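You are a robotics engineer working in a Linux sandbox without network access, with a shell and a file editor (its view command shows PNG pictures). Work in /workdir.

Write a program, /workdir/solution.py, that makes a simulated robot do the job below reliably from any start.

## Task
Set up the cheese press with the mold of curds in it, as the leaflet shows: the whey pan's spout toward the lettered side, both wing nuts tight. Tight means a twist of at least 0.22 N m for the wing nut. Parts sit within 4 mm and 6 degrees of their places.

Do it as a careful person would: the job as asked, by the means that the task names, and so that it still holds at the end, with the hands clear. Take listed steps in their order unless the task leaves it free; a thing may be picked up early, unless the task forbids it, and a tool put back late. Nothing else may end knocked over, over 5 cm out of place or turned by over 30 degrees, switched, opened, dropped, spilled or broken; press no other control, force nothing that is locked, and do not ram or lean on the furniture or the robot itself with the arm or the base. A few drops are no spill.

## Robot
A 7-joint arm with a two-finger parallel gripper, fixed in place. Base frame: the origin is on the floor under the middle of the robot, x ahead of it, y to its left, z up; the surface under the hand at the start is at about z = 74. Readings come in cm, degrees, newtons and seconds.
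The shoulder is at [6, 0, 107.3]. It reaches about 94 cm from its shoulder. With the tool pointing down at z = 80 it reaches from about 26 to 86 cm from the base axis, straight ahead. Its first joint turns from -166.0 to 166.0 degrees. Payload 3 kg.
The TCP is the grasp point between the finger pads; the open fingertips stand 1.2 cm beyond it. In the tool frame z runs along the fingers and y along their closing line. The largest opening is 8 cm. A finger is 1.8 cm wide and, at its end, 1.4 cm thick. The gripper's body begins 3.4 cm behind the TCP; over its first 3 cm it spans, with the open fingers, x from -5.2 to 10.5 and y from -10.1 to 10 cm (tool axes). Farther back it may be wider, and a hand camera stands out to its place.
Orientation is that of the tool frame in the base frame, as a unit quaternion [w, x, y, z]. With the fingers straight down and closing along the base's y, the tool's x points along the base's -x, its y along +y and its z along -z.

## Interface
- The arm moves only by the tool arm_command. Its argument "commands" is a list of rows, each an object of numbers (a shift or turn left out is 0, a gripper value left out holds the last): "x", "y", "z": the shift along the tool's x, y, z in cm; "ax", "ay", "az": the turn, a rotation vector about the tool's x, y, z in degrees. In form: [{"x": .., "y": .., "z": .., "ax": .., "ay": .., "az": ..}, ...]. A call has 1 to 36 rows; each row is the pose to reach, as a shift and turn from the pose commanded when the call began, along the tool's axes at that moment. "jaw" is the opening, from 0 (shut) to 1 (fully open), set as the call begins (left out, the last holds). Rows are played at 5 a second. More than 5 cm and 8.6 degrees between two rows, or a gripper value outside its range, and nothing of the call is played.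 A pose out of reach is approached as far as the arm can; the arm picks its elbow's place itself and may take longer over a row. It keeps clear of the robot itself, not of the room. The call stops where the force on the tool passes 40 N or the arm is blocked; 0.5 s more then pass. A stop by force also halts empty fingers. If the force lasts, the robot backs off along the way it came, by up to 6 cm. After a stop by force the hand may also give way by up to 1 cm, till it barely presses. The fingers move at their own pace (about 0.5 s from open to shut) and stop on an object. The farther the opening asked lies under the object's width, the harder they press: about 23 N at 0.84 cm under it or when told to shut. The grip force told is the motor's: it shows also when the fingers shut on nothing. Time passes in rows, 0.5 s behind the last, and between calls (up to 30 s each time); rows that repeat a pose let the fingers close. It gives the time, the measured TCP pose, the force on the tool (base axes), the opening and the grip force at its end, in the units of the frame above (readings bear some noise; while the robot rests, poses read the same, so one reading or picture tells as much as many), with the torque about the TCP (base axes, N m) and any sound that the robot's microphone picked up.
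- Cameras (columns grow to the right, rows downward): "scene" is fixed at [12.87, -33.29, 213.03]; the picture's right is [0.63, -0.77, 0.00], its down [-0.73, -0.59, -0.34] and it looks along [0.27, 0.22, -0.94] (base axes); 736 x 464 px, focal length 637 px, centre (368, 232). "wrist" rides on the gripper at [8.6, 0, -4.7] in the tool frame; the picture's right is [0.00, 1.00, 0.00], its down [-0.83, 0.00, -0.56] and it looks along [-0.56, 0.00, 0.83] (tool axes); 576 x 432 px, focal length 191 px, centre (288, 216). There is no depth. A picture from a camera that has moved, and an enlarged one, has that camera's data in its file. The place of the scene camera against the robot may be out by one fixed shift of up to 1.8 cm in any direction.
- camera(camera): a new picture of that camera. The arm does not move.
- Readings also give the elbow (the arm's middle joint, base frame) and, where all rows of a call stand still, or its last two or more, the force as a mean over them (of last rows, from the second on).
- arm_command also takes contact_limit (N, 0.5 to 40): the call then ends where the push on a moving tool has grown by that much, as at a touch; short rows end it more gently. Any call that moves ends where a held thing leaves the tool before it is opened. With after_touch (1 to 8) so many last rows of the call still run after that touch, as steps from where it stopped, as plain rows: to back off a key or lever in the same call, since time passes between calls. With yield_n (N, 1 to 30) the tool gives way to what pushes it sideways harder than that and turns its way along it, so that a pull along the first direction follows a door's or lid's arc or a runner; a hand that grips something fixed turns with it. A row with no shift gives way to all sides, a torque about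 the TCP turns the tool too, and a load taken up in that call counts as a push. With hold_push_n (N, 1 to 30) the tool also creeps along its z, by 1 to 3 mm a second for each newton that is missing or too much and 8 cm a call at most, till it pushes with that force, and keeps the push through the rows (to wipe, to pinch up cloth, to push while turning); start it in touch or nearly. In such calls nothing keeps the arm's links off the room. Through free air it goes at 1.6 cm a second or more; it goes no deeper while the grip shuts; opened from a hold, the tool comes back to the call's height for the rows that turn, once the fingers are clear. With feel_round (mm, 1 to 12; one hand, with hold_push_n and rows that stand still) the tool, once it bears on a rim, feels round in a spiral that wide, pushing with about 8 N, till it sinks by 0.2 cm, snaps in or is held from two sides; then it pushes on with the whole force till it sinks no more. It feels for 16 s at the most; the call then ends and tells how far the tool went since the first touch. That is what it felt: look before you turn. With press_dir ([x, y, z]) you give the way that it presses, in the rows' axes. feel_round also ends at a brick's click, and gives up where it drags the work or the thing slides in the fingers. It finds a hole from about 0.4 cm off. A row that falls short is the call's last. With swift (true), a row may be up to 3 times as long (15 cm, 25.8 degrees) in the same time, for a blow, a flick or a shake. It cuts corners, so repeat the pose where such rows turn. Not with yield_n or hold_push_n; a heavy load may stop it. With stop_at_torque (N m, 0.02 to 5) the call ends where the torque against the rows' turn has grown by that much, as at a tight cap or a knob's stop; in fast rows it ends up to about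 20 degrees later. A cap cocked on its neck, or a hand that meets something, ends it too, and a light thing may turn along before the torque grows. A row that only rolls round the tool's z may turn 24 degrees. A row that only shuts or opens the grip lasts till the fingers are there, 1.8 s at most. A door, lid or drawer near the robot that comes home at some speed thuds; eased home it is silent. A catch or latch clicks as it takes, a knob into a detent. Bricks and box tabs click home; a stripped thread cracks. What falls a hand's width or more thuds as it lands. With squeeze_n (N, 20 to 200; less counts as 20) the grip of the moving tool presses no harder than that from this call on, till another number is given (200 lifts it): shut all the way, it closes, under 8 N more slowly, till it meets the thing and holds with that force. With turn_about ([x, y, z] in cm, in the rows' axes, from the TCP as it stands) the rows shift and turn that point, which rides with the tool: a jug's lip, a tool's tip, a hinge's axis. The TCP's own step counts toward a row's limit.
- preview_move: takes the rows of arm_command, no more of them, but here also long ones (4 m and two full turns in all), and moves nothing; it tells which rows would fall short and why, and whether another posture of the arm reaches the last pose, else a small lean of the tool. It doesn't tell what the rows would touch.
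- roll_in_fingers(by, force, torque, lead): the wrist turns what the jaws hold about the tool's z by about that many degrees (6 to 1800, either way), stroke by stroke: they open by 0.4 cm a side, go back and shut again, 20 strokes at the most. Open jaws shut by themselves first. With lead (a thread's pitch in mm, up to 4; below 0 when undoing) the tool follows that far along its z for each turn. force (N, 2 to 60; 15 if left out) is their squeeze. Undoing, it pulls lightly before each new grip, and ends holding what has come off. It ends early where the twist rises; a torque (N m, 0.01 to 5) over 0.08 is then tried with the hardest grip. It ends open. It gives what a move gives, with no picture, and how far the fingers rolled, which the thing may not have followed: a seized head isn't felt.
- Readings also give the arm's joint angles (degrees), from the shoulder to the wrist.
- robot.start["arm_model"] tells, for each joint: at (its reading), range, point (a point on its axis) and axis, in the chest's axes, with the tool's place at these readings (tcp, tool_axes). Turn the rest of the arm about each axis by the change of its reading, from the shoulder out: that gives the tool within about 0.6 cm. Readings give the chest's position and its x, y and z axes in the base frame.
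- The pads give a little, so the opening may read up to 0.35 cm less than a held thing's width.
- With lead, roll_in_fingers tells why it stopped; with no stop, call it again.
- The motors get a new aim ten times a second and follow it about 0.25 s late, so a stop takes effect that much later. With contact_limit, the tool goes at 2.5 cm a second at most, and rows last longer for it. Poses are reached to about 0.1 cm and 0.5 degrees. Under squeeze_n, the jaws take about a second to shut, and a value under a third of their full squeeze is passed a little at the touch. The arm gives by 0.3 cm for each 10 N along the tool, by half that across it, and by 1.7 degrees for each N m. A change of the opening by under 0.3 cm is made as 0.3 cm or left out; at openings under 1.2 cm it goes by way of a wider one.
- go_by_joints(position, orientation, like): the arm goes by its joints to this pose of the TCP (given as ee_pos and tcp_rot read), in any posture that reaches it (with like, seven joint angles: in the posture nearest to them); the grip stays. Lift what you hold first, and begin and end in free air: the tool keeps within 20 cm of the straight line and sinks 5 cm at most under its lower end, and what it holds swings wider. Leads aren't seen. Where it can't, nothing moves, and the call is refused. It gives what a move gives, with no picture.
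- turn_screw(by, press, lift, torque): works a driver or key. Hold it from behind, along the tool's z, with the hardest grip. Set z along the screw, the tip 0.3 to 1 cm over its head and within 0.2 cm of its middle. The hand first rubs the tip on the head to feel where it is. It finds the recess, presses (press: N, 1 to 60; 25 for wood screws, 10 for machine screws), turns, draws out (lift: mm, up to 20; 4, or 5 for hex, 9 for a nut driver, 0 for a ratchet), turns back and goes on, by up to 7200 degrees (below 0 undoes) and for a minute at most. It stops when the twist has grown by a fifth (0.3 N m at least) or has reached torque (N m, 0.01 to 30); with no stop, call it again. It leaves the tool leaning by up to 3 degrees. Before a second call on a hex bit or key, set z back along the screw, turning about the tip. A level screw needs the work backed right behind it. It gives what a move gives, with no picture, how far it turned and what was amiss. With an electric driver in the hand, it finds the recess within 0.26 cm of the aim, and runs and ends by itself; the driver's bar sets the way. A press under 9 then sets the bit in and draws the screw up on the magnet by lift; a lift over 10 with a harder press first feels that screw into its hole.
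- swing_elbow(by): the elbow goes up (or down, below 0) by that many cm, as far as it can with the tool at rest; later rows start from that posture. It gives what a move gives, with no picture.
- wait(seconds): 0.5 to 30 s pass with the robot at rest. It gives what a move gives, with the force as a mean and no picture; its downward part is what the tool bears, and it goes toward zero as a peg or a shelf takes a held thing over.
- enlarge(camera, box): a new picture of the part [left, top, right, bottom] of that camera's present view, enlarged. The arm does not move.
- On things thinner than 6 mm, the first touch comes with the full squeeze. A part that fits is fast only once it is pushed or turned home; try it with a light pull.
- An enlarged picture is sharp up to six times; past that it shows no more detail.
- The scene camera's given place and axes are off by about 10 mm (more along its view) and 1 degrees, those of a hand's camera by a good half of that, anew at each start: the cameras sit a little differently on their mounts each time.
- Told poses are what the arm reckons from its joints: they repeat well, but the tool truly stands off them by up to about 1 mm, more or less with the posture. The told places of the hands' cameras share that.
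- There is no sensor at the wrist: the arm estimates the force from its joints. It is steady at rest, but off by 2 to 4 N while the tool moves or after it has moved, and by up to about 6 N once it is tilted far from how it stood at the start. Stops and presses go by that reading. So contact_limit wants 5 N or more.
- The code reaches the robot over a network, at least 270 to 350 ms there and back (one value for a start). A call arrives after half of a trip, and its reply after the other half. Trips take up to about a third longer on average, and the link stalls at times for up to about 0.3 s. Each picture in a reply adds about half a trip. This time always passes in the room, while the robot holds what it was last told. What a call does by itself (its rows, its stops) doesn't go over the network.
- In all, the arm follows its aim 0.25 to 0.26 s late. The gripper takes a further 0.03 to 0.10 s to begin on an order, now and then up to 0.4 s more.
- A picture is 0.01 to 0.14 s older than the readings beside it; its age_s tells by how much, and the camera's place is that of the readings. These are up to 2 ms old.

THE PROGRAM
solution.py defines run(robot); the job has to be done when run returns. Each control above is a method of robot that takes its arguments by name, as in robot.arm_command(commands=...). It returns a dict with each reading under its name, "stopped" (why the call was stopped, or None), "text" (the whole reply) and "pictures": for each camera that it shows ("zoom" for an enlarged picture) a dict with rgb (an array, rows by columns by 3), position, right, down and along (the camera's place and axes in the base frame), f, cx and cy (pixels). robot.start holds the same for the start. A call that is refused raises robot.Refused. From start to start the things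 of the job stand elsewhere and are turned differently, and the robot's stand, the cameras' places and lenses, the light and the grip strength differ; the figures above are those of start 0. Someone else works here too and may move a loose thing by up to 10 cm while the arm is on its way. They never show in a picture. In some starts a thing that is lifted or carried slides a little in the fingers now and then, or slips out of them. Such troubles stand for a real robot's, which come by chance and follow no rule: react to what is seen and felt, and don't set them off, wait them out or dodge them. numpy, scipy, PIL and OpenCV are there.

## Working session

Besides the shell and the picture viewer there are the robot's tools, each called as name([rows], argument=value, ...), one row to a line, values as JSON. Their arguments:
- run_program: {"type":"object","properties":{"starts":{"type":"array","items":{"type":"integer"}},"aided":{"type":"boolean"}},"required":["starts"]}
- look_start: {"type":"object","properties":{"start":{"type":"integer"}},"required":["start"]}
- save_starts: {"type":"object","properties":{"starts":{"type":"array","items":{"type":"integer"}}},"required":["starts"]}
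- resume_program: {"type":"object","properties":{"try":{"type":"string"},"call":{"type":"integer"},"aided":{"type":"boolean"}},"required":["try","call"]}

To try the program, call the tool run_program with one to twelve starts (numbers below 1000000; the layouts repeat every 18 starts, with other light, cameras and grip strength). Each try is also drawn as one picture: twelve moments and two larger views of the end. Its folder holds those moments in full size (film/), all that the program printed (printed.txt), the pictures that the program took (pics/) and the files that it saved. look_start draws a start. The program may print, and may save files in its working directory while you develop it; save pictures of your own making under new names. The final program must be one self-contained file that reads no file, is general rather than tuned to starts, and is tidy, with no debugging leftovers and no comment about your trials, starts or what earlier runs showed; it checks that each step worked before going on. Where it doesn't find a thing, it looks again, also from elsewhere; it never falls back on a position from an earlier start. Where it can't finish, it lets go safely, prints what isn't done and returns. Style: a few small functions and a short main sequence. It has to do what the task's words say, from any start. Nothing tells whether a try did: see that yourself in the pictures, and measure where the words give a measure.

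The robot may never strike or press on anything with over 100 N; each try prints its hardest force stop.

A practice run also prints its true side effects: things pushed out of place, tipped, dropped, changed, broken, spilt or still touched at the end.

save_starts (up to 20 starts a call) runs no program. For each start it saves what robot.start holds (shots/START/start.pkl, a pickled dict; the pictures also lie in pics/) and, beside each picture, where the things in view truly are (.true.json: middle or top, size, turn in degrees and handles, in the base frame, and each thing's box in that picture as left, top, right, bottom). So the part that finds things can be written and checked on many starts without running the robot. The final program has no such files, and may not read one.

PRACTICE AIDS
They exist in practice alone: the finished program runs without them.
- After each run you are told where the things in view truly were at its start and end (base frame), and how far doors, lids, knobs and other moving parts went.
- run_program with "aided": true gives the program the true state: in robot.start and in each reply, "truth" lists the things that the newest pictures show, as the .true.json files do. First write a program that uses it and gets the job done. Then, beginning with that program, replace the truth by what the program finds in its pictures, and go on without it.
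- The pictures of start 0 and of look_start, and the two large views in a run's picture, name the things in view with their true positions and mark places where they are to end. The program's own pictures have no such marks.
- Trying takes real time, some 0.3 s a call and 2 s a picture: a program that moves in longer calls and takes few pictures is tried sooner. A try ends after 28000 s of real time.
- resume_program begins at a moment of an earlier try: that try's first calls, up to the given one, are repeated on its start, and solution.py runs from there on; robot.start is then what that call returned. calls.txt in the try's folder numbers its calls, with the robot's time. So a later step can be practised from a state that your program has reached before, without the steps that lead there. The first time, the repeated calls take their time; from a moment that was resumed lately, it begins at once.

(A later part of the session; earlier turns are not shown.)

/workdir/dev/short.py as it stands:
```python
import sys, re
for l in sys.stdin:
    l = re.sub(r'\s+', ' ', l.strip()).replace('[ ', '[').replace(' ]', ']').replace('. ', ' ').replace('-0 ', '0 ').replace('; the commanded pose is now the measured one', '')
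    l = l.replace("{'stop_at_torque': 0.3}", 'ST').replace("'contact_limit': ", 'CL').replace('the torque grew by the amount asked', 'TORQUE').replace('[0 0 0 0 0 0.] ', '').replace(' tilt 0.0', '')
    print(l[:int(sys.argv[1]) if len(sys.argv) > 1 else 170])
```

```bash
cd /workdir; python3 dev/rep.py 033 | grep -v "not to be seen" | cut -c1-200; grep -l leant runs/033*/printed.txt; grep -v "^   #" runs/033_start61/log.txt | head -42 | python3 dev/short.py 170
```

```text
== 033_start54 layout 0 real ['865']
   seats -0.05 0.11 0.01 0.06 0.05 0.11 0.25 -0.03 0.02 -0.02 | twists 0.56@95.9 0.63@95.89 0.58@95.86 | strokes 23 | parks 0 rakes 0 | seeks ['follower disc', 'follower disc']
   !! 237.6 Again: the follower disc is not where it was. | truth [('follower disc', [45.2, -42.7, 75.6], 0)]
   SOUND    #134 277s   -6  75 -30] stopped in row 4: the held thing left the tool; the commande ['heard: thud']
   !! 277.2 Again: the arm did not arrive (stopped in row 4: the held thing left the tool). 
== 033_start55 layout 1 real ['784']
   seats -0.0 0.08 -0.01 0.06 0.28 -0.3 -0.3 -0.3 0.01 -0.01 | twists 0.18@96.38 0.83@95.82 0.22@95.77 0.88@95.76 0.95@95.75 0.81@95.76 | strokes 28 | parks 0 rakes 0 | seeks ['mold']
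   !! 176.1 Again: the mold is not where it was. | truth [('cheese mold', [64.2, -5.5, 78.1], 0)]
== 033_start57 layout 3 real ['839']
   seats -0.02 0.04 -0.02 0.04 0.14 -0.3 -0.3 -0.05 0.01 0.02 | twists 0.64@95.8 0.73@95.77 0.7@95.76 | strokes 26 | parks 0 rakes 0 | seeks []
    FIND press  [21.82 42.15] -37 err 1.01
== 033_start59 layout 5 real ['915']
   seats 0.04 0.07 -0.01 -0.0 0.3 -0.3 -0.3 -0.08 -0.01 0.02 | twists 1.1@95.79 0.65@95.72 0.85@95.74 | strokes 26 | parks 0 rakes 1 | seeks ['follower disc', 'pressure bar', 'wing nut']
   !! 238.6 Again: the follower disc is not where it was. | truth [('follower disc', [50.3, 12.1, 75.6], 0)]
   SOUND    #185 385s  -13  96 -47] stopped in row 10: the held thing left the tool; the command ['heard: thud']
   !! 384.7 Again: the arm did not arrive (stopped in row 10: the held thing left the tool). 
   !! 667.6 Again: the arm did not arrive (stopped in row 6: the held thing left the tool). 
== 033_start60 layout 6 real ['834']
   seats 0.02 0.07 -0.0 0.04 0.06 -0.3 -0.3 -0.05 -0.01 -0.0 | twists 0.22@95.82 0.76@95.82 0.99@95.74 0.87@95.76 | strokes 26 | parks 0 rakes 0 | seeks ['mold']
   !! 186.7 Again: the mold is not where it was. | truth [('cheese mold', [33.7, -54.1, 78.1], 0)]
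== 033_start61 layout 7 real ['141']
   seats 0.1 | twists  | strokes 0 | parks 0 rakes 0 | seeks ['whey pan', 'whey pan', 'whey pan', 'whey pan', 'whey pan', 'whey pan', 'whey pan', 'whey pan', 'whey pan', 'whey pan', 'whey pan', 'whey 
   !! 155.0 Again: the whey pan is not where it was. | truth [('whey pan', [41.2, 42.8, 78.9], 4)]
   !! 1667.8 Not done: the whey pan is not in its place. | truth [('whey pan', [41.2, 42.8, 78.9], 4)]
== 033_start63 layout 9 real ['864']
   seats 0.03 0.1 0.04 0.02 0.03 -0.3 -0.3 -0.05 -0.03 -0.01 | twists 1.0@95.77 1.34@95.81 0.85@95.72 | strokes 26 | parks 0 rakes 0 | seeks ['mold']
   !! 173.7 Again: the mold is not where it was. | truth [('cheese mold', [43.2, -38.8, 78.1], 0)]
== 033_start64 layout 10 real ['916']
   seats -0.01 0.08 0.03 0.03 -0.01 6.5 6.49 -0.3 -0.3 -0.3 -0.01 0.02 | twists 0.77@95.82 0.84@95.76 0.73@95.77 | strokes 26 | parks 0 rakes 0 | seeks ['spring', 'spring']
   !! 421.6 Again: the spring is not between the fingers. | truth [('press spring', [79.7, -28.9, 75.7], 0), ('press spring', [72.6, -1.8, 75.7], 0)]
    FIND spring LYING0 [100.89  37.41] 3 err 48.35 TRUE [([79.7, -28.9, 75.7], 0), ([72.6, -1.8, 75.7], 0)] 0
   !! 494.8 Again: the spring cannot be reached. | truth [('press spring', [61.8, 10.6, 92.5], 0), ('press spring', [72.6, -1.8, 75.7], 0)]
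== 033_start65 layout 11 real ['815']
   seats -0.04 0.08 -0.03 -0.0 -0.01 -0.3 -0.3 -0.05 -0.01 0.02 | twists 0.78@95.79 0.66@95.71 0.73@95.75 | strokes 26 | parks 0 rakes 0 | seeks ['mold']
   !! 175.1 Again: the mold is not where it was. | truth [('cheese mold', [45.7, 27.5, 78.1], 0)]
== 033_start67 layout 13 real ['818']
   seats 0.06 0.06 -0.04 -0.04 0.01 -0.3 -0.3 -0.12 0.01 -0.03 | twists 0.82@95.78 0.69@95.75 0.78@95.7 0.6@95.71 | strokes 28 | parks 0 rakes 0 | seeks []
== 033_start71 layout 17 real ['1004']
   seats 0.02 0.12 -0.01 0.05 0.07 -0.3 -0.3 -0.01 -0.01 0.02 | twists 0.47@95.83 0.76@95.78 0.54@95.77 | strokes 26 | parks 0 rakes 0 | seeks ['mold', 'mold', 'mold', 'follower disc', 'pressure bar',
   !! 183.2 Again: the arm did not arrive (stopped in row 7: the held thing left the tool). 
   !! 215.6 Again: the arm did not arrive (stopped in row 6: the held thing left the tool). 
   !! 238.1 Again: the mold is not where it was. | truth [('cheese mold', [64.7, 3.5, 78.1], 0)]
   !! 337.3 Again: the arm did not arrive (stopped in row 3: the held thing left the tool). 
   !! 485.4 Again: the arm did not arrive (stopped in row 5: the held thing left the tool). 
   SOUND    #359 695s  94 10 75 36] stopped in row 8: the held thing left the tool; the commande ['heard: thud']
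   !! 695.4 Again: the arm did not arrive (stopped in row 8: the held thing left the tool). 
   !! 944.1 Again: the wing nut is not where it was. | truth [('wing nut', [38.1, -36.6, 75.2], 0)]
SURVEY 1
FIND press [39.36 42.] -49 err 0.57
fit p15 cheese press q 0.89 at [39.72 41.8 74.] moved [-0.03 0.14 0 0 0 -0.19] err [-0.09 0.16 0.] 0.4 true tilt 0 mount [0.29 0.18 0.14 -0.01 -0.56 -0.1]
fit p15 cheese press q 0.89 at [39.72 41.8 74.] moved [0 0 0 0 0 -0.] err [-0.09 0.16 0.] 0.3 true tilt 0 mount [0.29 0.19 0.14 -0.01 -0.56 -0.1]
fit p15 cheese press q 0.89 at [39.71 41.8 74.] moved [0 0 0 0 0 -0.] err [-0.09 0.16 0.] 0.3 true tilt 0 mount [0.28 0.19 0.14 -0.01 -0.56 -0.1]
fit p15 cheese press q 0.55 at [39.71 41.79 74.] moved [0 0.01 0 0 0 -0.01] err [-0.1 0.16 0.] -179.7 true tilt 0 mount [0.3 0.18 0.15 -0.01 -0.58 -0.11]
> find_parts
SURVEY 2
FIND leaflet [85.1 31.3] -57 err 99.0
FIND whey pan [13.25 56.] -120 err 0.21
FIND mold [60.39 21.97] 0 err 0.13
FIND pressure bar [15.54 74.33] 128 err 0.28
FIND top bar [30.6 70.69] 131 err 0.21
FIND follower disc [65.43 2.54] 0 err 0.22
FIND pusher block [43.37 76.47] 0 err 0.3
FIND wing nut [59.42 51.36] 35 err 0.18
FIND wing nut [75.68 15.58] 10 err 0.24
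FIND spring [57.81 42.99] 0 err 0.13
FIND spring [70.95 12.28] 0 err 0.17
== checkpoint find_parts0 call 54 clock 72.6 real 141
> reach whey pan g18 seat cost 0.6 sw 0
fit p37 whey pan q 0.69 at [13.31 55.99 74.] moved [-0.02 -0.03 0 0 0 0.05] err [-0.06 0.16 0.] -179.6 true tilt 0
fit p38 whey pan q 0.63 at [13.26 55.97 74.] moved [-0.06 -0.03 0 0 0 -0.08] err [-0.11 0.14 0.] -179.6 true tilt 0
fit p39 whey pan q 0.61 at [13.21 56.05 76.95] tilt 0.92 moved [-0.03 0.04 -0.05 -0.92 -0.03 -0.13] err [-0.16 0.13 0.15] -179.5 true tilt 1
fit p39 whey pan q 0.6 at [13.14 55.96 77.02] tilt 1.04 moved [0.23 0.04 -0.29 -1.02 0.2 -0.22] err [-0.23 0.03 0.22] -179.4 true tilt 1
fit p40 whey pan q 0.62 at [39.61 41.87 103.11] tilt 0.97 moved [-0.05 0 -0.01 -0.18 -0.09 0.42] err [-0.13 0.13 0.21] -180.0 true tilt 1
fit p40 whey pan q 0.64 at [39.59 41.87 103.1] tilt 0.79 moved [-0.1 0.03 0.02 0.02 -0.05 0.73] err [-0.14 0.13 0.2] 179.7 true tilt 1
fit p41 cheese press q 0.92 at [39.72 41.81 74.] moved [0 0.01 0 0 0 0.02] err [-0.09 0.17 0.] 0.4 true tilt 0
> put
fit p42 cheese press q 0.83 at [39.74 41.74 74.] moved [0.07 -0.04 0 0 0 0.02] err [-0.07 0.1 0.] 0.4 true tilt 0
fit p43 whey pan q 0.68 at [39.7 41.75 79.69] tilt 0.22 moved [-0.01 -0.01 0.02 0.08 0.11 0.02] err [-0.15 0.13 0.09] 179.5 true tilt 0
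fit p43 whey pan q 0.68 at [39.7 41.76 79.68] tilt 0.11 moved [-0.03 0 0.04 0.19 0.13 0.14] err [-0.16 0.14 0.08] 179.4 true tilt 0
seat whey pan 0.1
fit p44 cheese press q 0.82 at [39.73 41.77 74.] moved [-0.02 0.02 0 0 0 -0.02] err [-0.08 0.13 0.] 0.4 true tilt 0
fit p45 whey pan q 0.28 at [39.64 41.87 77.38] moved [0.04 0.01 0 0 0 -0.21] err [-0.31 0.15 -0.02] 179.3 true tilt 4
!! 155.0 Again: the whey pan is not where it was | truth [('whey pan', [41.2, 42.8, 78.9], 4)]
> recover
> seek whey pan
SURVEY 3
FIND whey pan NONE TRUE [([41.2, 42.8, 78.9], 4)] 0
SURVEY 4
FIND whey pan NONE TRUE [([41.2, 42.8, 78.9], 4)] 0
```

```bash
cd /workdir; wc -l dev/src/*; cat dev/src/10_geometry.py dev/src/20_parts.py
```

```text
  136 dev/src/10_geometry.py
  170 dev/src/20_parts.py
  177 dev/src/30_vision.py
  138 dev/src/40_find.py
  300 dev/src/50_arm.py
  492 dev/src/60_steps.py
 1413 total
import collections
import contextlib
import functools
import itertools
from dataclasses import dataclass, replace

import cv2
import numpy as np
from scipy.optimize import least_squares
from scipy.spatial import ConvexHull, cKDTree
from scipy.spatial.transform import Rotation

# ---------------------------------------------------------------- poses (4 x 4, cm, degrees)


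def pose(x=0.0, y=0.0, z=0.0, rx=0.0, ry=0.0, rz=0.0):
    """A shift and a rotation vector as a pose."""
    t = np.eye(4)
    t[:3, :3] = Rotation.from_rotvec([rx, ry, rz], degrees=True).as_matrix()
    t[:3, 3] = x, y, z
    return t


def unpose(t):
    return np.r_[t[:3, 3], Rotation.from_matrix(t[:3, :3]).as_rotvec(degrees=True)]


def inv(t):
    return np.linalg.inv(t)


def apply(t, points):
    return np.asarray(points, float) @ t[:3, :3].T + t[:3, 3]


def unit(v):
    return v / (np.linalg.norm(v, axis=-1, keepdims=True) + 1e-12)


def heading(v):
    return np.degrees(np.arctan2(v[1], v[0]))


def wrap(angle, period=360):
    return (angle + period / 2) % period - period / 2


def near(a, b, shift, turn):
    step = unpose(inv(a) @ b)
    return np.linalg.norm(step[:3]) < shift and np.linalg.norm(step[3:]) < turn


def apart(a, b):
    return np.linalg.norm(a[:2, 3] - b[:2, 3])


def raised(at, by):
    return pose(z=by) @ at


# ---------------------------------------------------------------- shapes


def hull(points):
    """Vertices and outward triangles of a convex solid."""
    points = np.array(points, float)
    solid = ConvexHull(points)
    faces = solid.simplices.copy()
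    a, b, c = points[faces].transpose(1, 0, 2)
    flipped = np.sum(np.cross(b - a, c - a) * solid.equations[:, :3], axis=1) < 0
    faces[flipped] = faces[flipped, ::-1]
    return points, faces


def block(xs, ys, zs, chamfer=0.0):
    corners = np.array(list(itertools.product(xs, ys, zs)), float)
    inward = chamfer * np.sign(corners.mean(axis=0) - corners)
    return hull(np.vstack([corners + inward * keep for keep in 1 - np.eye(3)]) if chamfer else corners)


def lathe(profile, sides=40, x=0.0):
    """A (radius, z) profile, outside going up, turned round the z axis; four sides make it square."""
    turn = (np.arange(sides) + 0.5) * 2 * np.pi / sides
    grow = 2 ** 0.5 if sides == 4 else 1
    points = [(x + grow * r * np.cos(a), grow * r * np.sin(a), z) for r, z in profile for a in turn]
    faces = []
    for ring, k in itertools.product(range(0, len(points) - sides, sides), range(sides)):
        a, b = ring + k, ring + (k + 1) % sides
        faces += [(a, b, b + sides), (a, b + sides, a + sides)]
    return np.array(points), np.array(faces)


class Shape:
    """A triangle mesh that knows which of its edges can show in a picture."""

    def __init__(self, *pieces):
        starts = np.cumsum([0] + [len(points) for points, _ in pieces])
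        self.points = np.vstack([points for points, _ in pieces])
        faces = np.vstack([faces + start for (_, faces), start in zip(pieces, starts)])
        a, b, c = self.points[faces].transpose(1, 0, 2)
        normals = np.cross(b - a, c - a)
        real = np.linalg.norm(normals, axis=1) > 1e-9
        self.faces, normals = faces[real], unit(normals[real])
        sides = {}
        for face, normal in zip(self.faces, normals):
            for edge in itertools.combinations(sorted(face), 2):
                sides.setdefault(edge, []).append(normal)
        sides = {edge: n for edge, n in sides.items() if len(n) == 2 and n[0] @ n[1] < 0.9999}
        self.edges, self.normals = np.array(list(sides)), np.array(list(sides.values()))
        self.sharp = np.sum(self.normals[:, 0] * self.normals[:, 1], axis=1) < 0.5
        self.low, self.high = self.points.min(axis=0), self.points.max(axis=0)

    def cloud(self):
        """Points on the surface, about 0.6 cm apart."""
        corners = self.points[self.faces]
        areas = np.linalg.norm(np.cross(corners[:, 1] - corners[:, 0], corners[:, 2] - corners[:, 0]), axis=1)
        random = np.random.default_rng(0)
        picks = random.choice(len(areas), int(8 * areas.sum()), p=areas / areas.sum())
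        points = np.einsum('nk,nkj->nj', random.dirichlet([1, 1, 1], len(picks)), corners[picks])
        return points[np.unique(np.round(points / 0.6), axis=0, return_index=True)[1]]

    def outline(self, eye):
        """The end points' indices of the contours and creases that face an eye."""
        facing = np.einsum('eij,ej->ei', self.normals, eye - self.points[self.edges[:, 0]]) > 0
        return self.edges[(facing[:, 0] != facing[:, 1]) | (self.sharp & facing.all(axis=1))]

    def hides(self, eye, points):
        """Which of the points the shape hides from an eye."""
        a, b, c = (self.points[self.faces] - eye).transpose(1, 0, 2)
        volume = np.sum(a * np.cross(b, c), axis=1)
        a, b, c, volume = (v[volume < 0] for v in (a, b, c, volume))
        rays = points - eye
        rays = rays - 0.08 * unit(rays)
        u, v, w = (rays @ np.cross(p, q).T for p, q in ((a, b), (b, c), (c, a)))
        return ((u <= 0) & (v <= 0) & (w <= 0) & (u + v + w < volume)).any(axis=1)


# ---------------------------------------------------------------- the things of the job
# Each frame has its origin under the thing's middle. In the press's frame the rods stand on the
# x axis, and the lettered side, the one with the two short cleats, faces -y, as the pan's spout does.

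TABLE, SHOULDER = 74.0, np.array([6.0, 0.0])
BOARD, ROD_X, ROD_TOP = 3.38, 9.5, 23.13
PITCH = 0.125


def press_shape():
    cleat = BOARD, BOARD + 0.83
    pieces = [block((-12.96, 12.96), (-7.98, 8.47), (0, BOARD), 0.21), block((-4.48, 4.48), (6.52, 7.47), cleat, 0.16)]
    for s in (-1, 1):
        pieces += [block((s * 6.33, s * 7.27), (-4.47, 4.47), cleat, 0.16),
                   block((s * 3.03, s * 5.47), (-7.28, -6.33), cleat, 0.16),
                   lathe([(0.755, BOARD), (0.755, 4.0), (0, 4.0)], 6, s * ROD_X),
                   lathe([(0.405, 4.0), (0.405, ROD_TOP - 0.23), (0.303, ROD_TOP), (0, ROD_TOP)], 24, s * ROD_X)]
    return Shape(*pieces)


def pan_shape():
    spout = -9.35, -6.05
    return Shape(lathe([(6.06, 0), (6.06, 1.97), (5.82, 1.97), (5.82, 0.4), (0, 0.4)], 4),
                 block((-1.35, 1.35), spout, (0.2, 0.4)), *[block((s * 1.17, s * 1.36), spout, (0.2, 1.2)) for s in (-1, 1)])


def bar_shape(width, height):
    holes = [lathe([(0.6, height), (0.52, height), (0.52, 0)], 24, s * ROD_X) for s in (-1, 1)]
    return Shape(block((-11.79, 11.79), (-width / 2, width / 2), (0, height)), *holes)


def nut_shape():
    wing = [(0.7, 1.25), (1.41, 2.42), (2.18, 2.42), (2.37, 1.62), (1.94, 0.82), (0.9, 0.45)]
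    wings = [hull([(s * x, y, z) for x, z in wing for y in (-0.17, 0.17)]) for s in (-1, 1)]
    return Shape(lathe([(0.43, 0), (1.07, 0), (0.8, 1.25), (0.43, 1.25), (0.43, 0)], 32), *wings)


def tool_pose(x, y, z, yaw=0.0, tilt=0.0):
    """Fingers down, the camera's side toward yaw; a positive tilt raises the camera's side."""
    return pose(x, y, z, rz=yaw) @ pose(rx=180) @ pose(ry=tilt)


@dataclass(eq=False)
class Grip:
    at: np.ndarray              # the tool in the part's frame
    width: float
    opening: float
    cost: float = 0.0
    use: str = 'seat'           # or 'park' in a better place, 'rake' nearer, 'turn' over after a fall
    pull: float = 0.0           # for 'rake': how far
    becomes: tuple = ()         # for 'turn': the kind that it becomes, and the frame that has to come down flat for that

    def raking(self, tool, share=1.0):
        return pose(*-share * self.pull * unit(tool[:2, 2]))


def grips(width, opening, places, tilts=(0,), yaws=(0,), use='seat', **more):
    cost = {'seat': 0, 'turn': 0, 'park': 1, 'rake': 5 - more.get('pull', 0) / 4}[use]
    return [Grip(tool_pose(*place, yaw, tilt), width, opening, cost + 0.1 * n + abs(tilt - tilts[0]) / 40, use, **more)
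            for (n, place), tilt, yaw in itertools.product(enumerate(places), tilts, yaws)]


def bar_grips(width, height):
    """The tilt shows the camera one hole and keeps the camera over that hole's rod."""
    found = grips(width, width + 2.0, [(x, 0, height) for x in (0.5, 1.5, 2.5)], (18, 26))
    found += grips(width, width + 2.4, [(x, 0, height + 0.1) for x in (0, 2.5, -2.5, 4.5, -4.5)], (0, 20, -20, 35), use='park')
    for pull, (behind, z, tilts) in itertools.product((7.5, 4.5), ((1.8, 1.85, (30, 40)), (1.3, 2.4, (48,)))):
        found += grips(0, 7.0, [(x, width / 2 + behind, z) for x in (0, 6, -6)], tilts, (90,), 'rake', pull=pull)
    return found


@dataclass(eq=False)
class Kind:
    name: str
    shape: Shape
    period: int         # the least turn after which it looks the same; 0 if it is round
    tint: tuple         # brightness, redness and blueness against the table's, as logarithms
    level: float        # the height at which its footprint is looked for
    entry: float = 0.0  # how far over its seat its foot first meets something
    grips: list = ()
    clear: float = 1.0  # the share of its shape's edges that show well
    squeeze: int = 200

    def turns(self, step=0):
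        """The turns that leave it as it is, or with a step those that do not."""
        return np.arange(0, self.period or 1, step) if step else np.arange(0, 360, self.period or 15)


def resting(kind, angle):
    """The pose in which a part touches the table when it is tipped toward +y."""
    points = apply(pose(rx=-angle), kind.shape.points)
    return pose(0, -(points[:, 1].min() + points[:, 1].max()) / 2, -points[:, 2].min(), rx=-angle)


def fallen(kind, period, angle, release, becomes, grip, more=(), clear=1.0):
    """A part that has come to rest tipped by an angle.

    With the grip (width, opening, place, tilts) the hand turns it back to the release angle, from which it settles.
    """
    width, opening, place, tilts = grip
    shape = Shape((apply(resting(kind, angle), kind.shape.points), kind.shape.faces))
    frame = resting(kind, angle) @ inv(resting(kind, release))
    turns = grips(width, opening, [place], tilts, (90,), 'turn', becomes=(becomes, frame))
    return replace(kind, shape=shape, period=period, level=0.4 * shape.high[2], grips=turns + list(more), clear=clear)


TAN = 0.1, 0.085, -0.16
PRESS = Kind('press', press_shape(), 360, TAN, 3.0)
LEAFLET = Kind('leaflet', Shape(hull([(x, y + d, z) for x in (-21, 21) for y, z in ((-7.4, 0.15), (7.4, 26.3)) for d in (0, 0.05)])),
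               360, (0.2, -0.05, 0.11), 0.0)
PAN = Kind('whey pan', pan_shape(), 360, (0.05, -0.09, 0.18), 1.0, 0.9,
           grips(0.24, 2.0, [(0, 6, 2.25), (2, 6, 2.25), (-2, 6, 2.25), (3.2, -6, 2.25), (-3.2, -6, 2.25)], (0, 12, -12), (0, 180))
           + grips(0.24, 2.0, [(6, 0, 2), (-6, 0, 2)], (0, 20), (90, 270), use='park'))
MOLD = Kind('mold', Shape(lathe([(0, 0), (5.26, 0), (5.26, 8.17), (4.91, 8.17), (4.91, 5.4), (0, 5.4)], 64)),
            0, (0.1, -0.04, 0.07), 4.0, 1.9, grips(0.35, 2.6, [(0, 5.08, 7.6)], (0, 15, 30), (0, 180)))
FOLLOWER = Kind('follower disc',
                Shape(lathe([(0, 0), (4.55, 0), (4.8, 0.25), (4.8, 1.48), (1.1, 1.48), (1.1, 3.08), (0.9, 3.28), (0, 3.28)], 64)),
                0, TAN, 1.2, 2.8, grips(2.2, 4.6, [(0, 0, 3.05)], (0, 12, -12, 24, 36)))
PUSHER = Kind('pusher block', Shape(lathe([(0, 3), (1.41, 0), (2.66, 0), (2.7, 0.04), (2.7, 4.28), (2.59, 4.39), (0, 4.39)], 48)),
              0, (-0.65, 0.24, -0.08), 2.2, 1.9, grips(5.4, 7.8, [(0, 0, 3.8)], (0, 12, -12, 24, -24, 36, 48)))
PRESSURE_BAR = Kind('pressure bar', bar_shape(4.18, 1.78), 180, TAN, 1.2, 8.2, bar_grips(4.2, 1.7))
SPRING = Kind('spring', Shape(lathe([(0.72, 0), (0.9, 0), (1.0, 0.13), (1.0, 3.27), (0.72, 3.27), (0.72, 0)], 24)),
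              0, (-0.2, -0.05, 0.12), 1.9, 6.4, grips(2.0, 4.0, [(0, 0, 3.5)], (0, 12, -12, 24, -24, 36)), 0.85)
TOP_BAR = Kind('top bar', bar_shape(3.0, 1.59), 180, (-0.6, 0.55, 0.0), 1.0, 3.0, bar_grips(3.0, 1.65))
NUT = Kind('wing nut', nut_shape(), 180, (-0.75, 0.15, -0.42), 1.2, 1.4,
           grips(4.8, 6.8, [(0, 0, 2.0)], yaws=(90,))
           + grips(4.8, 6.8, [(0, 0, 2.0)], (15, -15, 30), (90,), use='park')
           + grips(0.34, 2.4, [(1.7, 0, 2.3)], (0, 15, -15, 30), (0, 180), use='park'), squeeze=20)
LYING_SPRING = fallen(SPRING, 180, 90, 4, SPRING, (2.0, 4.0, (0, 1.2, 1.65), (-30,)),
                      grips(2.0, 4.0, [(0, 0, 1.6)], (0, 20, 35), (90,), 'park') + grips(3.4, 5.4, [(0, 0, 1.6)], (0, 20, 35), use='park'), 0.7)
LYING_NUT = fallen(NUT, 360, 110.4, 32, NUT, (4.8, 6.8, (0, 0.51, 1.56), (-28,)),
                   grips(4.8, 6.8, [(0, 0.52, 1.42)], (0, 12), (90, 270), 'park'))
UPTURNED_NUT = fallen(NUT, 180, 180, 158, LYING_NUT, (4.8, 6.8, (0, 0, 1.65), (-10,)),
                      grips(4.8, 6.8, [(0, 0, 1.6)], (0, 15, 30), (90,), 'park'))
LYING_PUSHER = fallen(PUSHER, 360, 90, 0, PUSHER, (5.4, 7.8, (0, 1.2, 3.3), (-35,)),
                      grips(5.4, 7.8, [(0, 0, 3.3)], (0, 25), (90, 270), 'park'))
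UPTURNED_PUSHER = fallen(PUSHER, 0, 180, 100, LYING_PUSHER, (5.4, 7.8, (0, 0.6, 3.6), (-30,)),
                         grips(5.4, 7.8, [(0, 0, 3.8)], (0, 25), use='park'), 0.87)
FALLEN = [LYING_SPRING, LYING_NUT, UPTURNED_NUT, LYING_PUSHER, UPTURNED_PUSHER]
LARGEST_FIRST = [PAN, MOLD, PRESSURE_BAR, TOP_BAR, FOLLOWER, PUSHER, NUT, NUT, SPRING, SPRING]
ROD_END = Shape(lathe([(0.405, -1.2), (0.405, -0.23), (0.303, 0), (0, 0)], 24))

# The leaflet's steps: each part, and its place along the rods' line and over the table.
STEPS = [(PAN, 0, BOARD), (MOLD, 0, 3.8), (FOLLOWER, 0, 9.15), (PUSHER, 0, 10.63), (PRESSURE_BAR, 0, 15.0),
         (SPRING, -ROD_X, 16.8), (SPRING, ROD_X, 16.8), (TOP_BAR, 0, 20.2), (NUT, -ROD_X, 21.8), (NUT, ROD_X, 21.8)]


@dataclass(eq=False)
class Thing:
    kind: Kind
    at: np.ndarray
    seated: bool = False

    @property
    def points(self):
        return apply(self.at, self.kind.shape.points)


@functools.cache
def hand_shape(opening):
    """The hand as its camera sees it, a little oversize."""
    pieces = [block((-2.1, 2.1), (-10, 10), (-11, -3.4))]
    for s in (-1, 1):
        def corners(profile):
            return [(x, s * (opening / 2 + y), z) for x in (-1.05, 1.05) for y, z in profile]
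        pieces += [hull(corners([(-0.05, 1.25), (1.5, 1.25), (1.5, -0.6), (-0.05, -0.6)])),
                   hull(corners([(0.7, -0.4), (1.7, -0.4), (2.9, -2.2), (2.9, -3.5), (1.2, -3.5), (1.2, -2.0)]))]
    return Shape(*pieces)
```

```bash
cd /workdir; cat dev/src/30_vision.py
```

```text
# ---------------------------------------------------------------- fitting shapes to pictures

CAMERA = pose(8.58, 0, -4.7, ry=-34.2) @ pose(rz=90)
LEVEL = np.array([1.0, 1.0, 0, 0, 0, 1.0])


class View:
    """A picture of the hand's camera; `at` is the camera's pose once its mount's error is taken out."""

    def __init__(self, picture, mount, opening):
        self.rgb, self.f = picture['rgb'], picture['f']
        self.centre = np.array([picture['cx'], picture['cy']]) - 0.5
        self.size = np.array(self.rgb.shape[1::-1])
        self.told = pose(*picture['position'])
        axes = np.array([picture['right'], picture['down'], picture['along']]).T
        self.told[:3, :3] = Rotation.from_matrix(axes).as_matrix()
        self.at, self.tool = self.told @ mount, self.told @ inv(CAMERA)
        self.hand = hand_shape(round(opening, 1))

    def project(self, points):
        return self.f * points[..., :2] / np.maximum(points[..., 2:], 0.1) + self.centre

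    def pixels(self, points):
        return self.project(apply(inv(self.at), points))

    def shows(self, pixels, border=3):
        return ((pixels > border) & (pixels < self.size - 1 - border)).all(axis=-1)

    def scale(self, point):
        """Pixels per cm at a point."""
        return self.f / max(apply(inv(self.at), point)[2], 3)

    def edges(self, shape, at, others=(), count=400):
        """Points along the shape's visible edges, and the edges' directions, in the shape's frame."""
        eye, to_camera = self.at[:3, 3], inv(self.at) @ at
        ends = shape.points[shape.outline(apply(inv(at), eye))]
        lengths = np.linalg.norm(ends[:, 1] - ends[:, 0], axis=1)
        marks = (np.arange(3 * count) + 0.5) * lengths.sum() / (3 * count)
        k = np.searchsorted(np.cumsum(lengths), marks)
        along = unit(ends[k, 1] - ends[k, 0])
        points = ends[k, 1] - along * (np.cumsum(lengths)[k] - marks)[:, None]
        seen = self.shows(self.project(apply(to_camera, points)))
        points, along = points[seen], along[seen]
        pixels = self.project(apply(to_camera, points))
        apart = np.unique(np.round(pixels / 2), axis=0, return_index=True)[1]
        apart = np.sort(apart)[::max(1, round(len(apart) / count))]
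        points, along = points[apart], along[apart]
        for cover, cover_at in [(shape, at), (self.hand, self.tool), *others]:
            seen = ~cover.hides(apply(inv(cover_at), eye), apply(inv(cover_at) @ at, points))
            points, along = points[seen], along[seen]
        return points, along

    def lines(self, points, along, at):
        """The pixels of edge points and the edges' normals there."""
        pixels = self.pixels(apply(at, points))
        return pixels, unit(self.pixels(apply(at, points + 0.02 * along)) - pixels)[:, ::-1] * [1, -1]

    def patch(self, pixels, margin):
        """The smoothed part of the picture round some pixels, and the pixel of its corner."""
        low, high = np.clip([pixels.min(axis=0) - margin - 6, pixels.max(axis=0) + margin + 6], 0, self.size - 1).astype(int)
        part = self.rgb[low[1]:high[1] + 1, low[0]:high[0] + 1]
        return cv2.GaussianBlur(np.sqrt(part + np.float32(10)), (0, 0), 0.8), low

    def nearest_edges(self, pixels, normals, reach):
        """How far along each normal the picture has an edge, and how strong that is (0 to 1)."""
        steps = np.arange(-reach - 1.5, reach + 1.6, 0.5)
        image, corner = self.patch(pixels, reach + 3)
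        line = pixels[:, None] - corner + steps[:, None] * normals[:, None]
        aside = (normals[:, ::-1] * [1.5, -1.5])[:, None]
        profile = sum(sample(image, line + k * aside, cv2.INTER_CUBIC) for k in (-1, 0, 1)) / 3
        slope = np.linalg.norm(profile[:, 2:] - profile[:, :-2], axis=2)
        left, middle, right, steps = slope[:, :-2], slope[:, 1:-1], slope[:, 2:], steps[2:-2]
        peaks = np.where((middle >= left) & (middle >= right), middle, 0)
        best = np.arange(len(pixels)), (peaks * np.exp(-(steps / reach) ** 2)).argmax(axis=1)
        bend = np.minimum(left[best] - 2 * middle[best] + right[best], -1e-6)
        offsets = steps[best[1]] + np.clip(0.25 * (left[best] - right[best]) / bend, -0.25, 0.25)
        return offsets, np.clip((peaks[best] - 0.15) / 0.45, 0, 1)


def edge_field(image, blur):
    """The edges' directions as doubled angles, so that both signs of contrast count alike."""
    field, power = np.zeros((*image.shape[:2], 2), np.float32), 0.1
    for channel in range(3):
        gx, gy = (cv2.Sobel(image[..., channel], cv2.CV_32F, *order, scale=1 / 8) for order in ((1, 0), (0, 1)))
        field[..., 0] += gx * gx - gy * gy
        field[..., 1] += 2 * gx * gy
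        power += gx * gx + gy * gy
    field *= (max(blur, 1.5) / power)[..., None]
    return cv2.GaussianBlur(field, (0, 0), blur, dst=field)


def sample(image, pixels, method=cv2.INTER_LINEAR):
    return cv2.remap(image, pixels.astype(np.float32), None, method, borderMode=cv2.BORDER_REPLICATE)


def search(shape, at, views, ranges, step, others=(), pivot=None):
    """The best pose on a grid of shifts (cm) and turns (degrees) in the pivot's frame."""
    pivot = at if pivot is None else pivot
    arm = np.linalg.norm(apply(inv(pivot) @ at, shape.cloud)[:, :2], axis=1).max()
    steps = [step] * 3 + [np.degrees(step / arm)] * 3
    axes = [np.linspace(-r, r, 2 * int(np.ceil(r / s)) + 1) for r, s in zip(ranges, steps)]
    grid = np.array(list(itertools.product(*axes)))
    turns, scores = Rotation.from_rotvec(grid[:, 3:], degrees=True).as_matrix(), np.zeros(len(grid))

    def pixels(view, points, chunk):
        moved = apply(inv(pivot) @ at, points) @ turns[chunk].transpose(0, 2, 1) + grid[chunk, None, :3]
        return view.pixels(apply(pivot, moved))

    for view in views:
        points, along = view.edges(shape, at, others, 160)
        if len(points) < 10:
            continue
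        blur = max(0.8, 0.55 * step * view.scale(at[:3, 3]))
        box = list(itertools.product(*zip(points.min(axis=0), points.max(axis=0))))
        image, corner = view.patch(pixels(view, box, slice(None)).reshape(-1, 2), 3 * blur)
        field = edge_field(image, blur)
        for chunk in np.array_split(np.arange(len(grid)), len(grid) // 500 + 1):
            first = pixels(view, points, chunk)
            tx, ty = np.moveaxis(unit(pixels(view, points + 0.05 * along, chunk) - first), -1, 0)
            found = sample(field, first - corner) * view.shows(first)[..., None]
            scores[chunk] += np.mean(found[..., 0] * (ty * ty - tx * tx) - found[..., 1] * 2 * tx * ty, axis=1)
    return pivot @ pose(*grid[scores.argmax()]) @ inv(pivot) @ at


def fit(shape, at, views, spread=LEVEL, reach=0.3, others=(), pivot=None, mount=None):
    """Pulls the shape's edges onto the pictures' edges. Gives its pose and the share of edges found.

    spread tells how far the pose may be off, in the pivot's frame. With mount, the camera's mount
    error is fitted along with it, and that matrix and the views are updated.
    """
    pivot = at if pivot is None else pivot
    spread = np.r_[spread, np.repeat([1.5, 1.0], 3) * (mount is not None)]
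    free, x, start = spread > 0, np.zeros(12), np.eye(4) if mount is None else mount.copy()

    def arrange(values):
        x[free] = values
        if mount is not None:
            mount[:] = start @ pose(*x[6:])
            for view in views:
                view.at = view.told @ mount
        return pivot @ pose(*x[:6]) @ inv(pivot) @ at

    def misfit(values):
        now, errors = arrange(values), [values / spread[free]]
        for view, points, pixels, normals, weight, span in matches:
            error = 3 * np.sum((view.pixels(apply(now, points)) - pixels) * normals, axis=1) / span
            errors.append(np.sign(error) * np.sqrt(weight * np.log1p(error ** 2)))
        return np.concatenate(errors)

    for share in (1, 0.7, 0.45, 0.3, 0.2, 0.1):
        now, matches, found = arrange(x[free]), [], []
        for view in views:
            points, along = view.edges(shape, now, others)
            if len(points) < 10:
                continue
            scale = view.scale(apply(now, points.mean(axis=0)))
            span = max(2.0, max(share * reach, 0.07) * scale)
            pixels, normals = view.lines(points, along, now)
            offsets, strength = view.nearest_edges(pixels, normals, span)
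            matches.append((view, points, pixels + offsets[:, None] * normals, normals, strength * 60 / len(points), span))
            found.append(strength * (np.abs(offsets) < max(1.0, 0.045 * scale)))
        if not matches:
            return at, 0.0
        now = arrange(least_squares(misfit, x[free], method='lm', x_scale=spread[free], max_nfev=5 * (free.sum() + 1)).x)
    return now, float(np.concatenate(found).mean())


def locate(kind, at, views, shift, turn=0.0, others=()):
    """The pose of a level thing that lies within shift (cm) and turn (degrees) of a guess."""
    turn, step = turn * bool(kind.period), max(shift / 7, 0.1)
    at = search(kind.shape, at, views, [shift, shift, 0, 0, 0, turn], step, others)
    if step > 0.15:
        at = search(kind.shape, at, views, [2 * step, 2 * step, 0, 0, 0, min(turn, 20 * step)], max(step / 3, 0.1), others)
    at, quality = fit(kind.shape, at, views, [1, 1, 0, 0, 0, 5 * bool(kind.period)], 0.15, others)
    return at, quality / kind.clear
```

```bash
cd /workdir; cat dev/src/40_find.py
```

```text
# ---------------------------------------------------------------- finding things on the table

CELL = 0.4
CHART = np.dstack(np.meshgrid(np.arange(-30, 115, CELL), np.arange(-80, 110, CELL)))
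AWAY = np.linalg.norm(CHART - SHOULDER, axis=2)


def paint(mask, pixels, faces):
    for corners in (16 * pixels[faces].clip(-5000, 5000)).astype(np.int32):
        cv2.fillConvexPoly(mask, corners, 1, shift=4)
    return mask


def widened(mask, cells):
    return cv2.distanceTransform(np.uint8(mask == 0), cv2.DIST_L2, 5) <= cells


def chart_pixels(view, level):
    return view.pixels(np.dstack([CHART, np.full(AWAY.shape, TABLE + level)]))


def tints(view):
    """The picture's colours, at half its size, against the table's, which is the commonest one near the hand."""
    logs = np.log(cv2.pyrDown(view.rgb) + np.float32(8)) @ np.float32([[1 / 3, 1, 0], [1 / 3, -1, -1], [1 / 3, 0, 1]])
    pixels = chart_pixels(view, 0)
    nearby = view.shows(pixels) & (AWAY > 35) & (AWAY < 80) & (np.linalg.norm(CHART - view.tool[:2, 3], axis=2) < 50)
    found = sample(logs, pixels / 2)[nearby][::20]
    tree = cKDTree(found[:, 1:])
    commonest = found[tree.query_ball_point(found[:, 1:], 0.02, return_length=True).argmax(), 1:]
    return logs - np.median(found[tree.query_ball_point(commonest, 0.03)], axis=0)


def likeness(colours, tint):
    """How much (0 to 1) the colours are like a tint, or like its blend with the table's."""
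    size = np.hypot(*tint[1:])
    share = colours[..., 1:] @ tint[1:] / size ** 2
    aside = np.linalg.norm(colours[..., 1:] - share[..., None] * tint[1:], axis=-1)
    return (np.clip(np.minimum(2 * share - 0.5, 4.5 - 2 * share), 0, 1)
            * np.exp(-(aside / (0.02 + 0.3 * size)) ** 2 - ((colours[..., 0] - tint[0]) / 0.7) ** 4))


def bareness(colours):
    return np.clip(2 - np.linalg.norm(colours[..., 1:], axis=-1) / 0.03, 0, 1) * (np.abs(colours[..., 0] + 0.1) < 0.55)


def main_patch(mask):
    """The convex hull of a mask's largest patch, less its thin runners."""
    outlines = cv2.findContours(np.uint8(mask), cv2.RETR_EXTERNAL, cv2.CHAIN_APPROX_SIMPLE)[0]
    patch = cv2.fillPoly(np.zeros(mask.shape, np.uint8), sorted(outlines, key=cv2.contourArea)[-1:], 1)
    core = cv2.findNonZero(np.uint8(~widened(patch == 0, 6 / CELL)))
    return mask if core is None else widened(cv2.fillConvexPoly(0 * patch, cv2.convexHull(core), 1), 6.8 / CELL)


class Survey:
    """What wide pictures show of the table, apart from the hand and the things that are known."""

    def __init__(self, views, known):
        self.views, self.known, self.tints = views, [], [tints(view) for view in views]
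        self.covers = [paint(np.zeros(view.rgb.shape[:2], np.uint8), view.pixels(apply(view.tool, view.hand.points)), view.hand.faces)
                       for view in views]
        self.top = main_patch(cv2.blur(self.chart(bareness, 0), (9, 9)) > 0.7)
        for thing in known:
            self.explain(thing)

    def explain(self, thing):
        self.known.append((thing.kind.shape, thing.at))
        for view, cover in zip(self.views, self.covers):
            own = paint(0 * cover, view.pixels(apply(thing.at, thing.kind.shape.points)), thing.kind.shape.faces)
            cover |= cv2.dilate(own, np.ones((7, 7)))

    def mean(self, measure, pixels, unseen=0.0, axis=()):
        """A measure of the colours at each picture's pixels, as a mean over the pictures that show them."""
        total, count = 0.01 * unseen, 0.01
        for view, tint, cover, where in zip(self.views, self.tints, self.covers, pixels):
            shown = view.shows(where) * (sample(cover, where) == 0)
            total, count = total + np.sum(measure(sample(tint, where / 2)) * shown, axis), count + np.sum(shown, axis)
        return np.float32(total / count)

    def chart(self, measure, level, unseen=0.0):
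        return self.mean(measure, [chart_pixels(view, level) for view in self.views], unseen)

    def guesses(self, kind):
        """Poses at which a footprint is filled with the kind's colour and has bare table round it."""
        alike = self.chart(lambda colours: likeness(colours, kind.tint), kind.level)
        bare, inland = self.chart(bareness, kind.level, 0.8), ~widened(~self.top, 2 / CELL) & (AWAY < 102)
        half, gap = int((np.abs(kind.shape.points[:, :2]).max() * 1.2 + kind.level + 3) / CELL), 0.5 + 0.7 * kind.level
        found, best = [], []
        for turn in kind.turns(5 if half > 30 else 20):
            corners = apply(pose(rz=turn), kind.shape.points)[:, :2] / CELL + half
            inside = paint(np.zeros((2 * half + 1,) * 2, np.uint8), corners, kind.shape.faces)
            ring = widened(inside, (gap + 1.5) / CELL) & ~widened(inside, gap / CELL)
            score = cv2.filter2D(alike, -1, inside / inside.sum()) * cv2.filter2D(bare, -1, ring / ring.sum()) * inland
            peaks = (score == cv2.dilate(score, np.ones((9, 9)))) & (score > 0.12)
            found += [(value, pose(*place, TABLE, rz=turn)) for value, place in zip(score[peaks], CHART[peaks])]
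        found.sort(key=lambda guess: -guess[0])
        for value, at in found[:200]:
            if value > 0.4 * found[0][0] and not any(near(at, other, 3.5, 45 if half > 30 and kind.period == 360 else 999) for _, other in best):
                best.append((value, at))
        return best[:8]

    def colour_share(self, kind, at):
        cloud = kind.shape.cloud[::len(kind.shape.cloud) // 300 + 1]
        pixels = [view.pixels(apply(at, cloud)) - 1e4 * kind.shape.hides(apply(inv(at), view.at[:3, 3]), cloud)[:, None]
                  for view in self.views]
        return self.mean(lambda colours: likeness(colours, kind.tint), [p[None] for p in pixels], axis=None)

    def judge(self, kind, at, least):
        """The thing that fits best near a guess, and how sure that is (0 to 1)."""
        shift, turn = 6.0 if kind is LEAFLET else 1.0 + 0.4 * kind.level, 7 if kind.shape.high[0] > 5 else 30
        at, quality = locate(kind, at, self.views, shift, turn, self.known)
        return quality * self.colour_share(kind, at) * (quality > least), Thing(kind, at)

    def find(self, kind, least=0.45, fallen=(), refuted=()):
        """The surest thing of a kind that is not yet known, or None. Finds that a close look refuted count less."""
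        best, thing = 0.12, None
        for value, at in self.guesses(kind):
            if value ** 0.5 > best:
                for start in [(kind, at)] + [(other, at @ pose(rz=turn)) for other in fallen for turn in other.turns(45)]:
                    score, found = self.judge(*start, least)
                    score *= value ** 0.5 / 2 ** sum(t.kind is found.kind and near(t.at, found.at, 1.5, 60) for t in refuted)
                    if score > best:
                        best, thing = score, found
        if thing:
            self.explain(thing)
        return thing

    def scenery(self):
        """Points on walls along the table's far edges, and on whatever else of some size stands on it."""
        rim = cv2.findContours(np.uint8(self.top), cv2.RETR_EXTERNAL, cv2.CHAIN_APPROX_NONE)[0][0][::4, 0]
        rim = CHART[rim[:, 1], rim[:, 0]]
        along = np.roll(rim, 2, axis=0) - np.roll(rim, -2, axis=0)
        walls = rim[rim[:, 0] * along[:, 1] > rim[:, 1] * along[:, 0]]
        foreign = np.uint8((self.chart(bareness, 0, 1) < 0.3) & self.top & (AWAY > 55))
        clutter = CHART[::4, ::4][widened(cv2.erode(foreign, np.ones((9, 9))), 6 / CELL)[::4, ::4]]
        return np.vstack([np.c_[places, np.full(len(places), TABLE + z)] for places, top in ((walls, 70), (clutter, 12))
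                          for z in np.arange(0, top, 1.6)])
```

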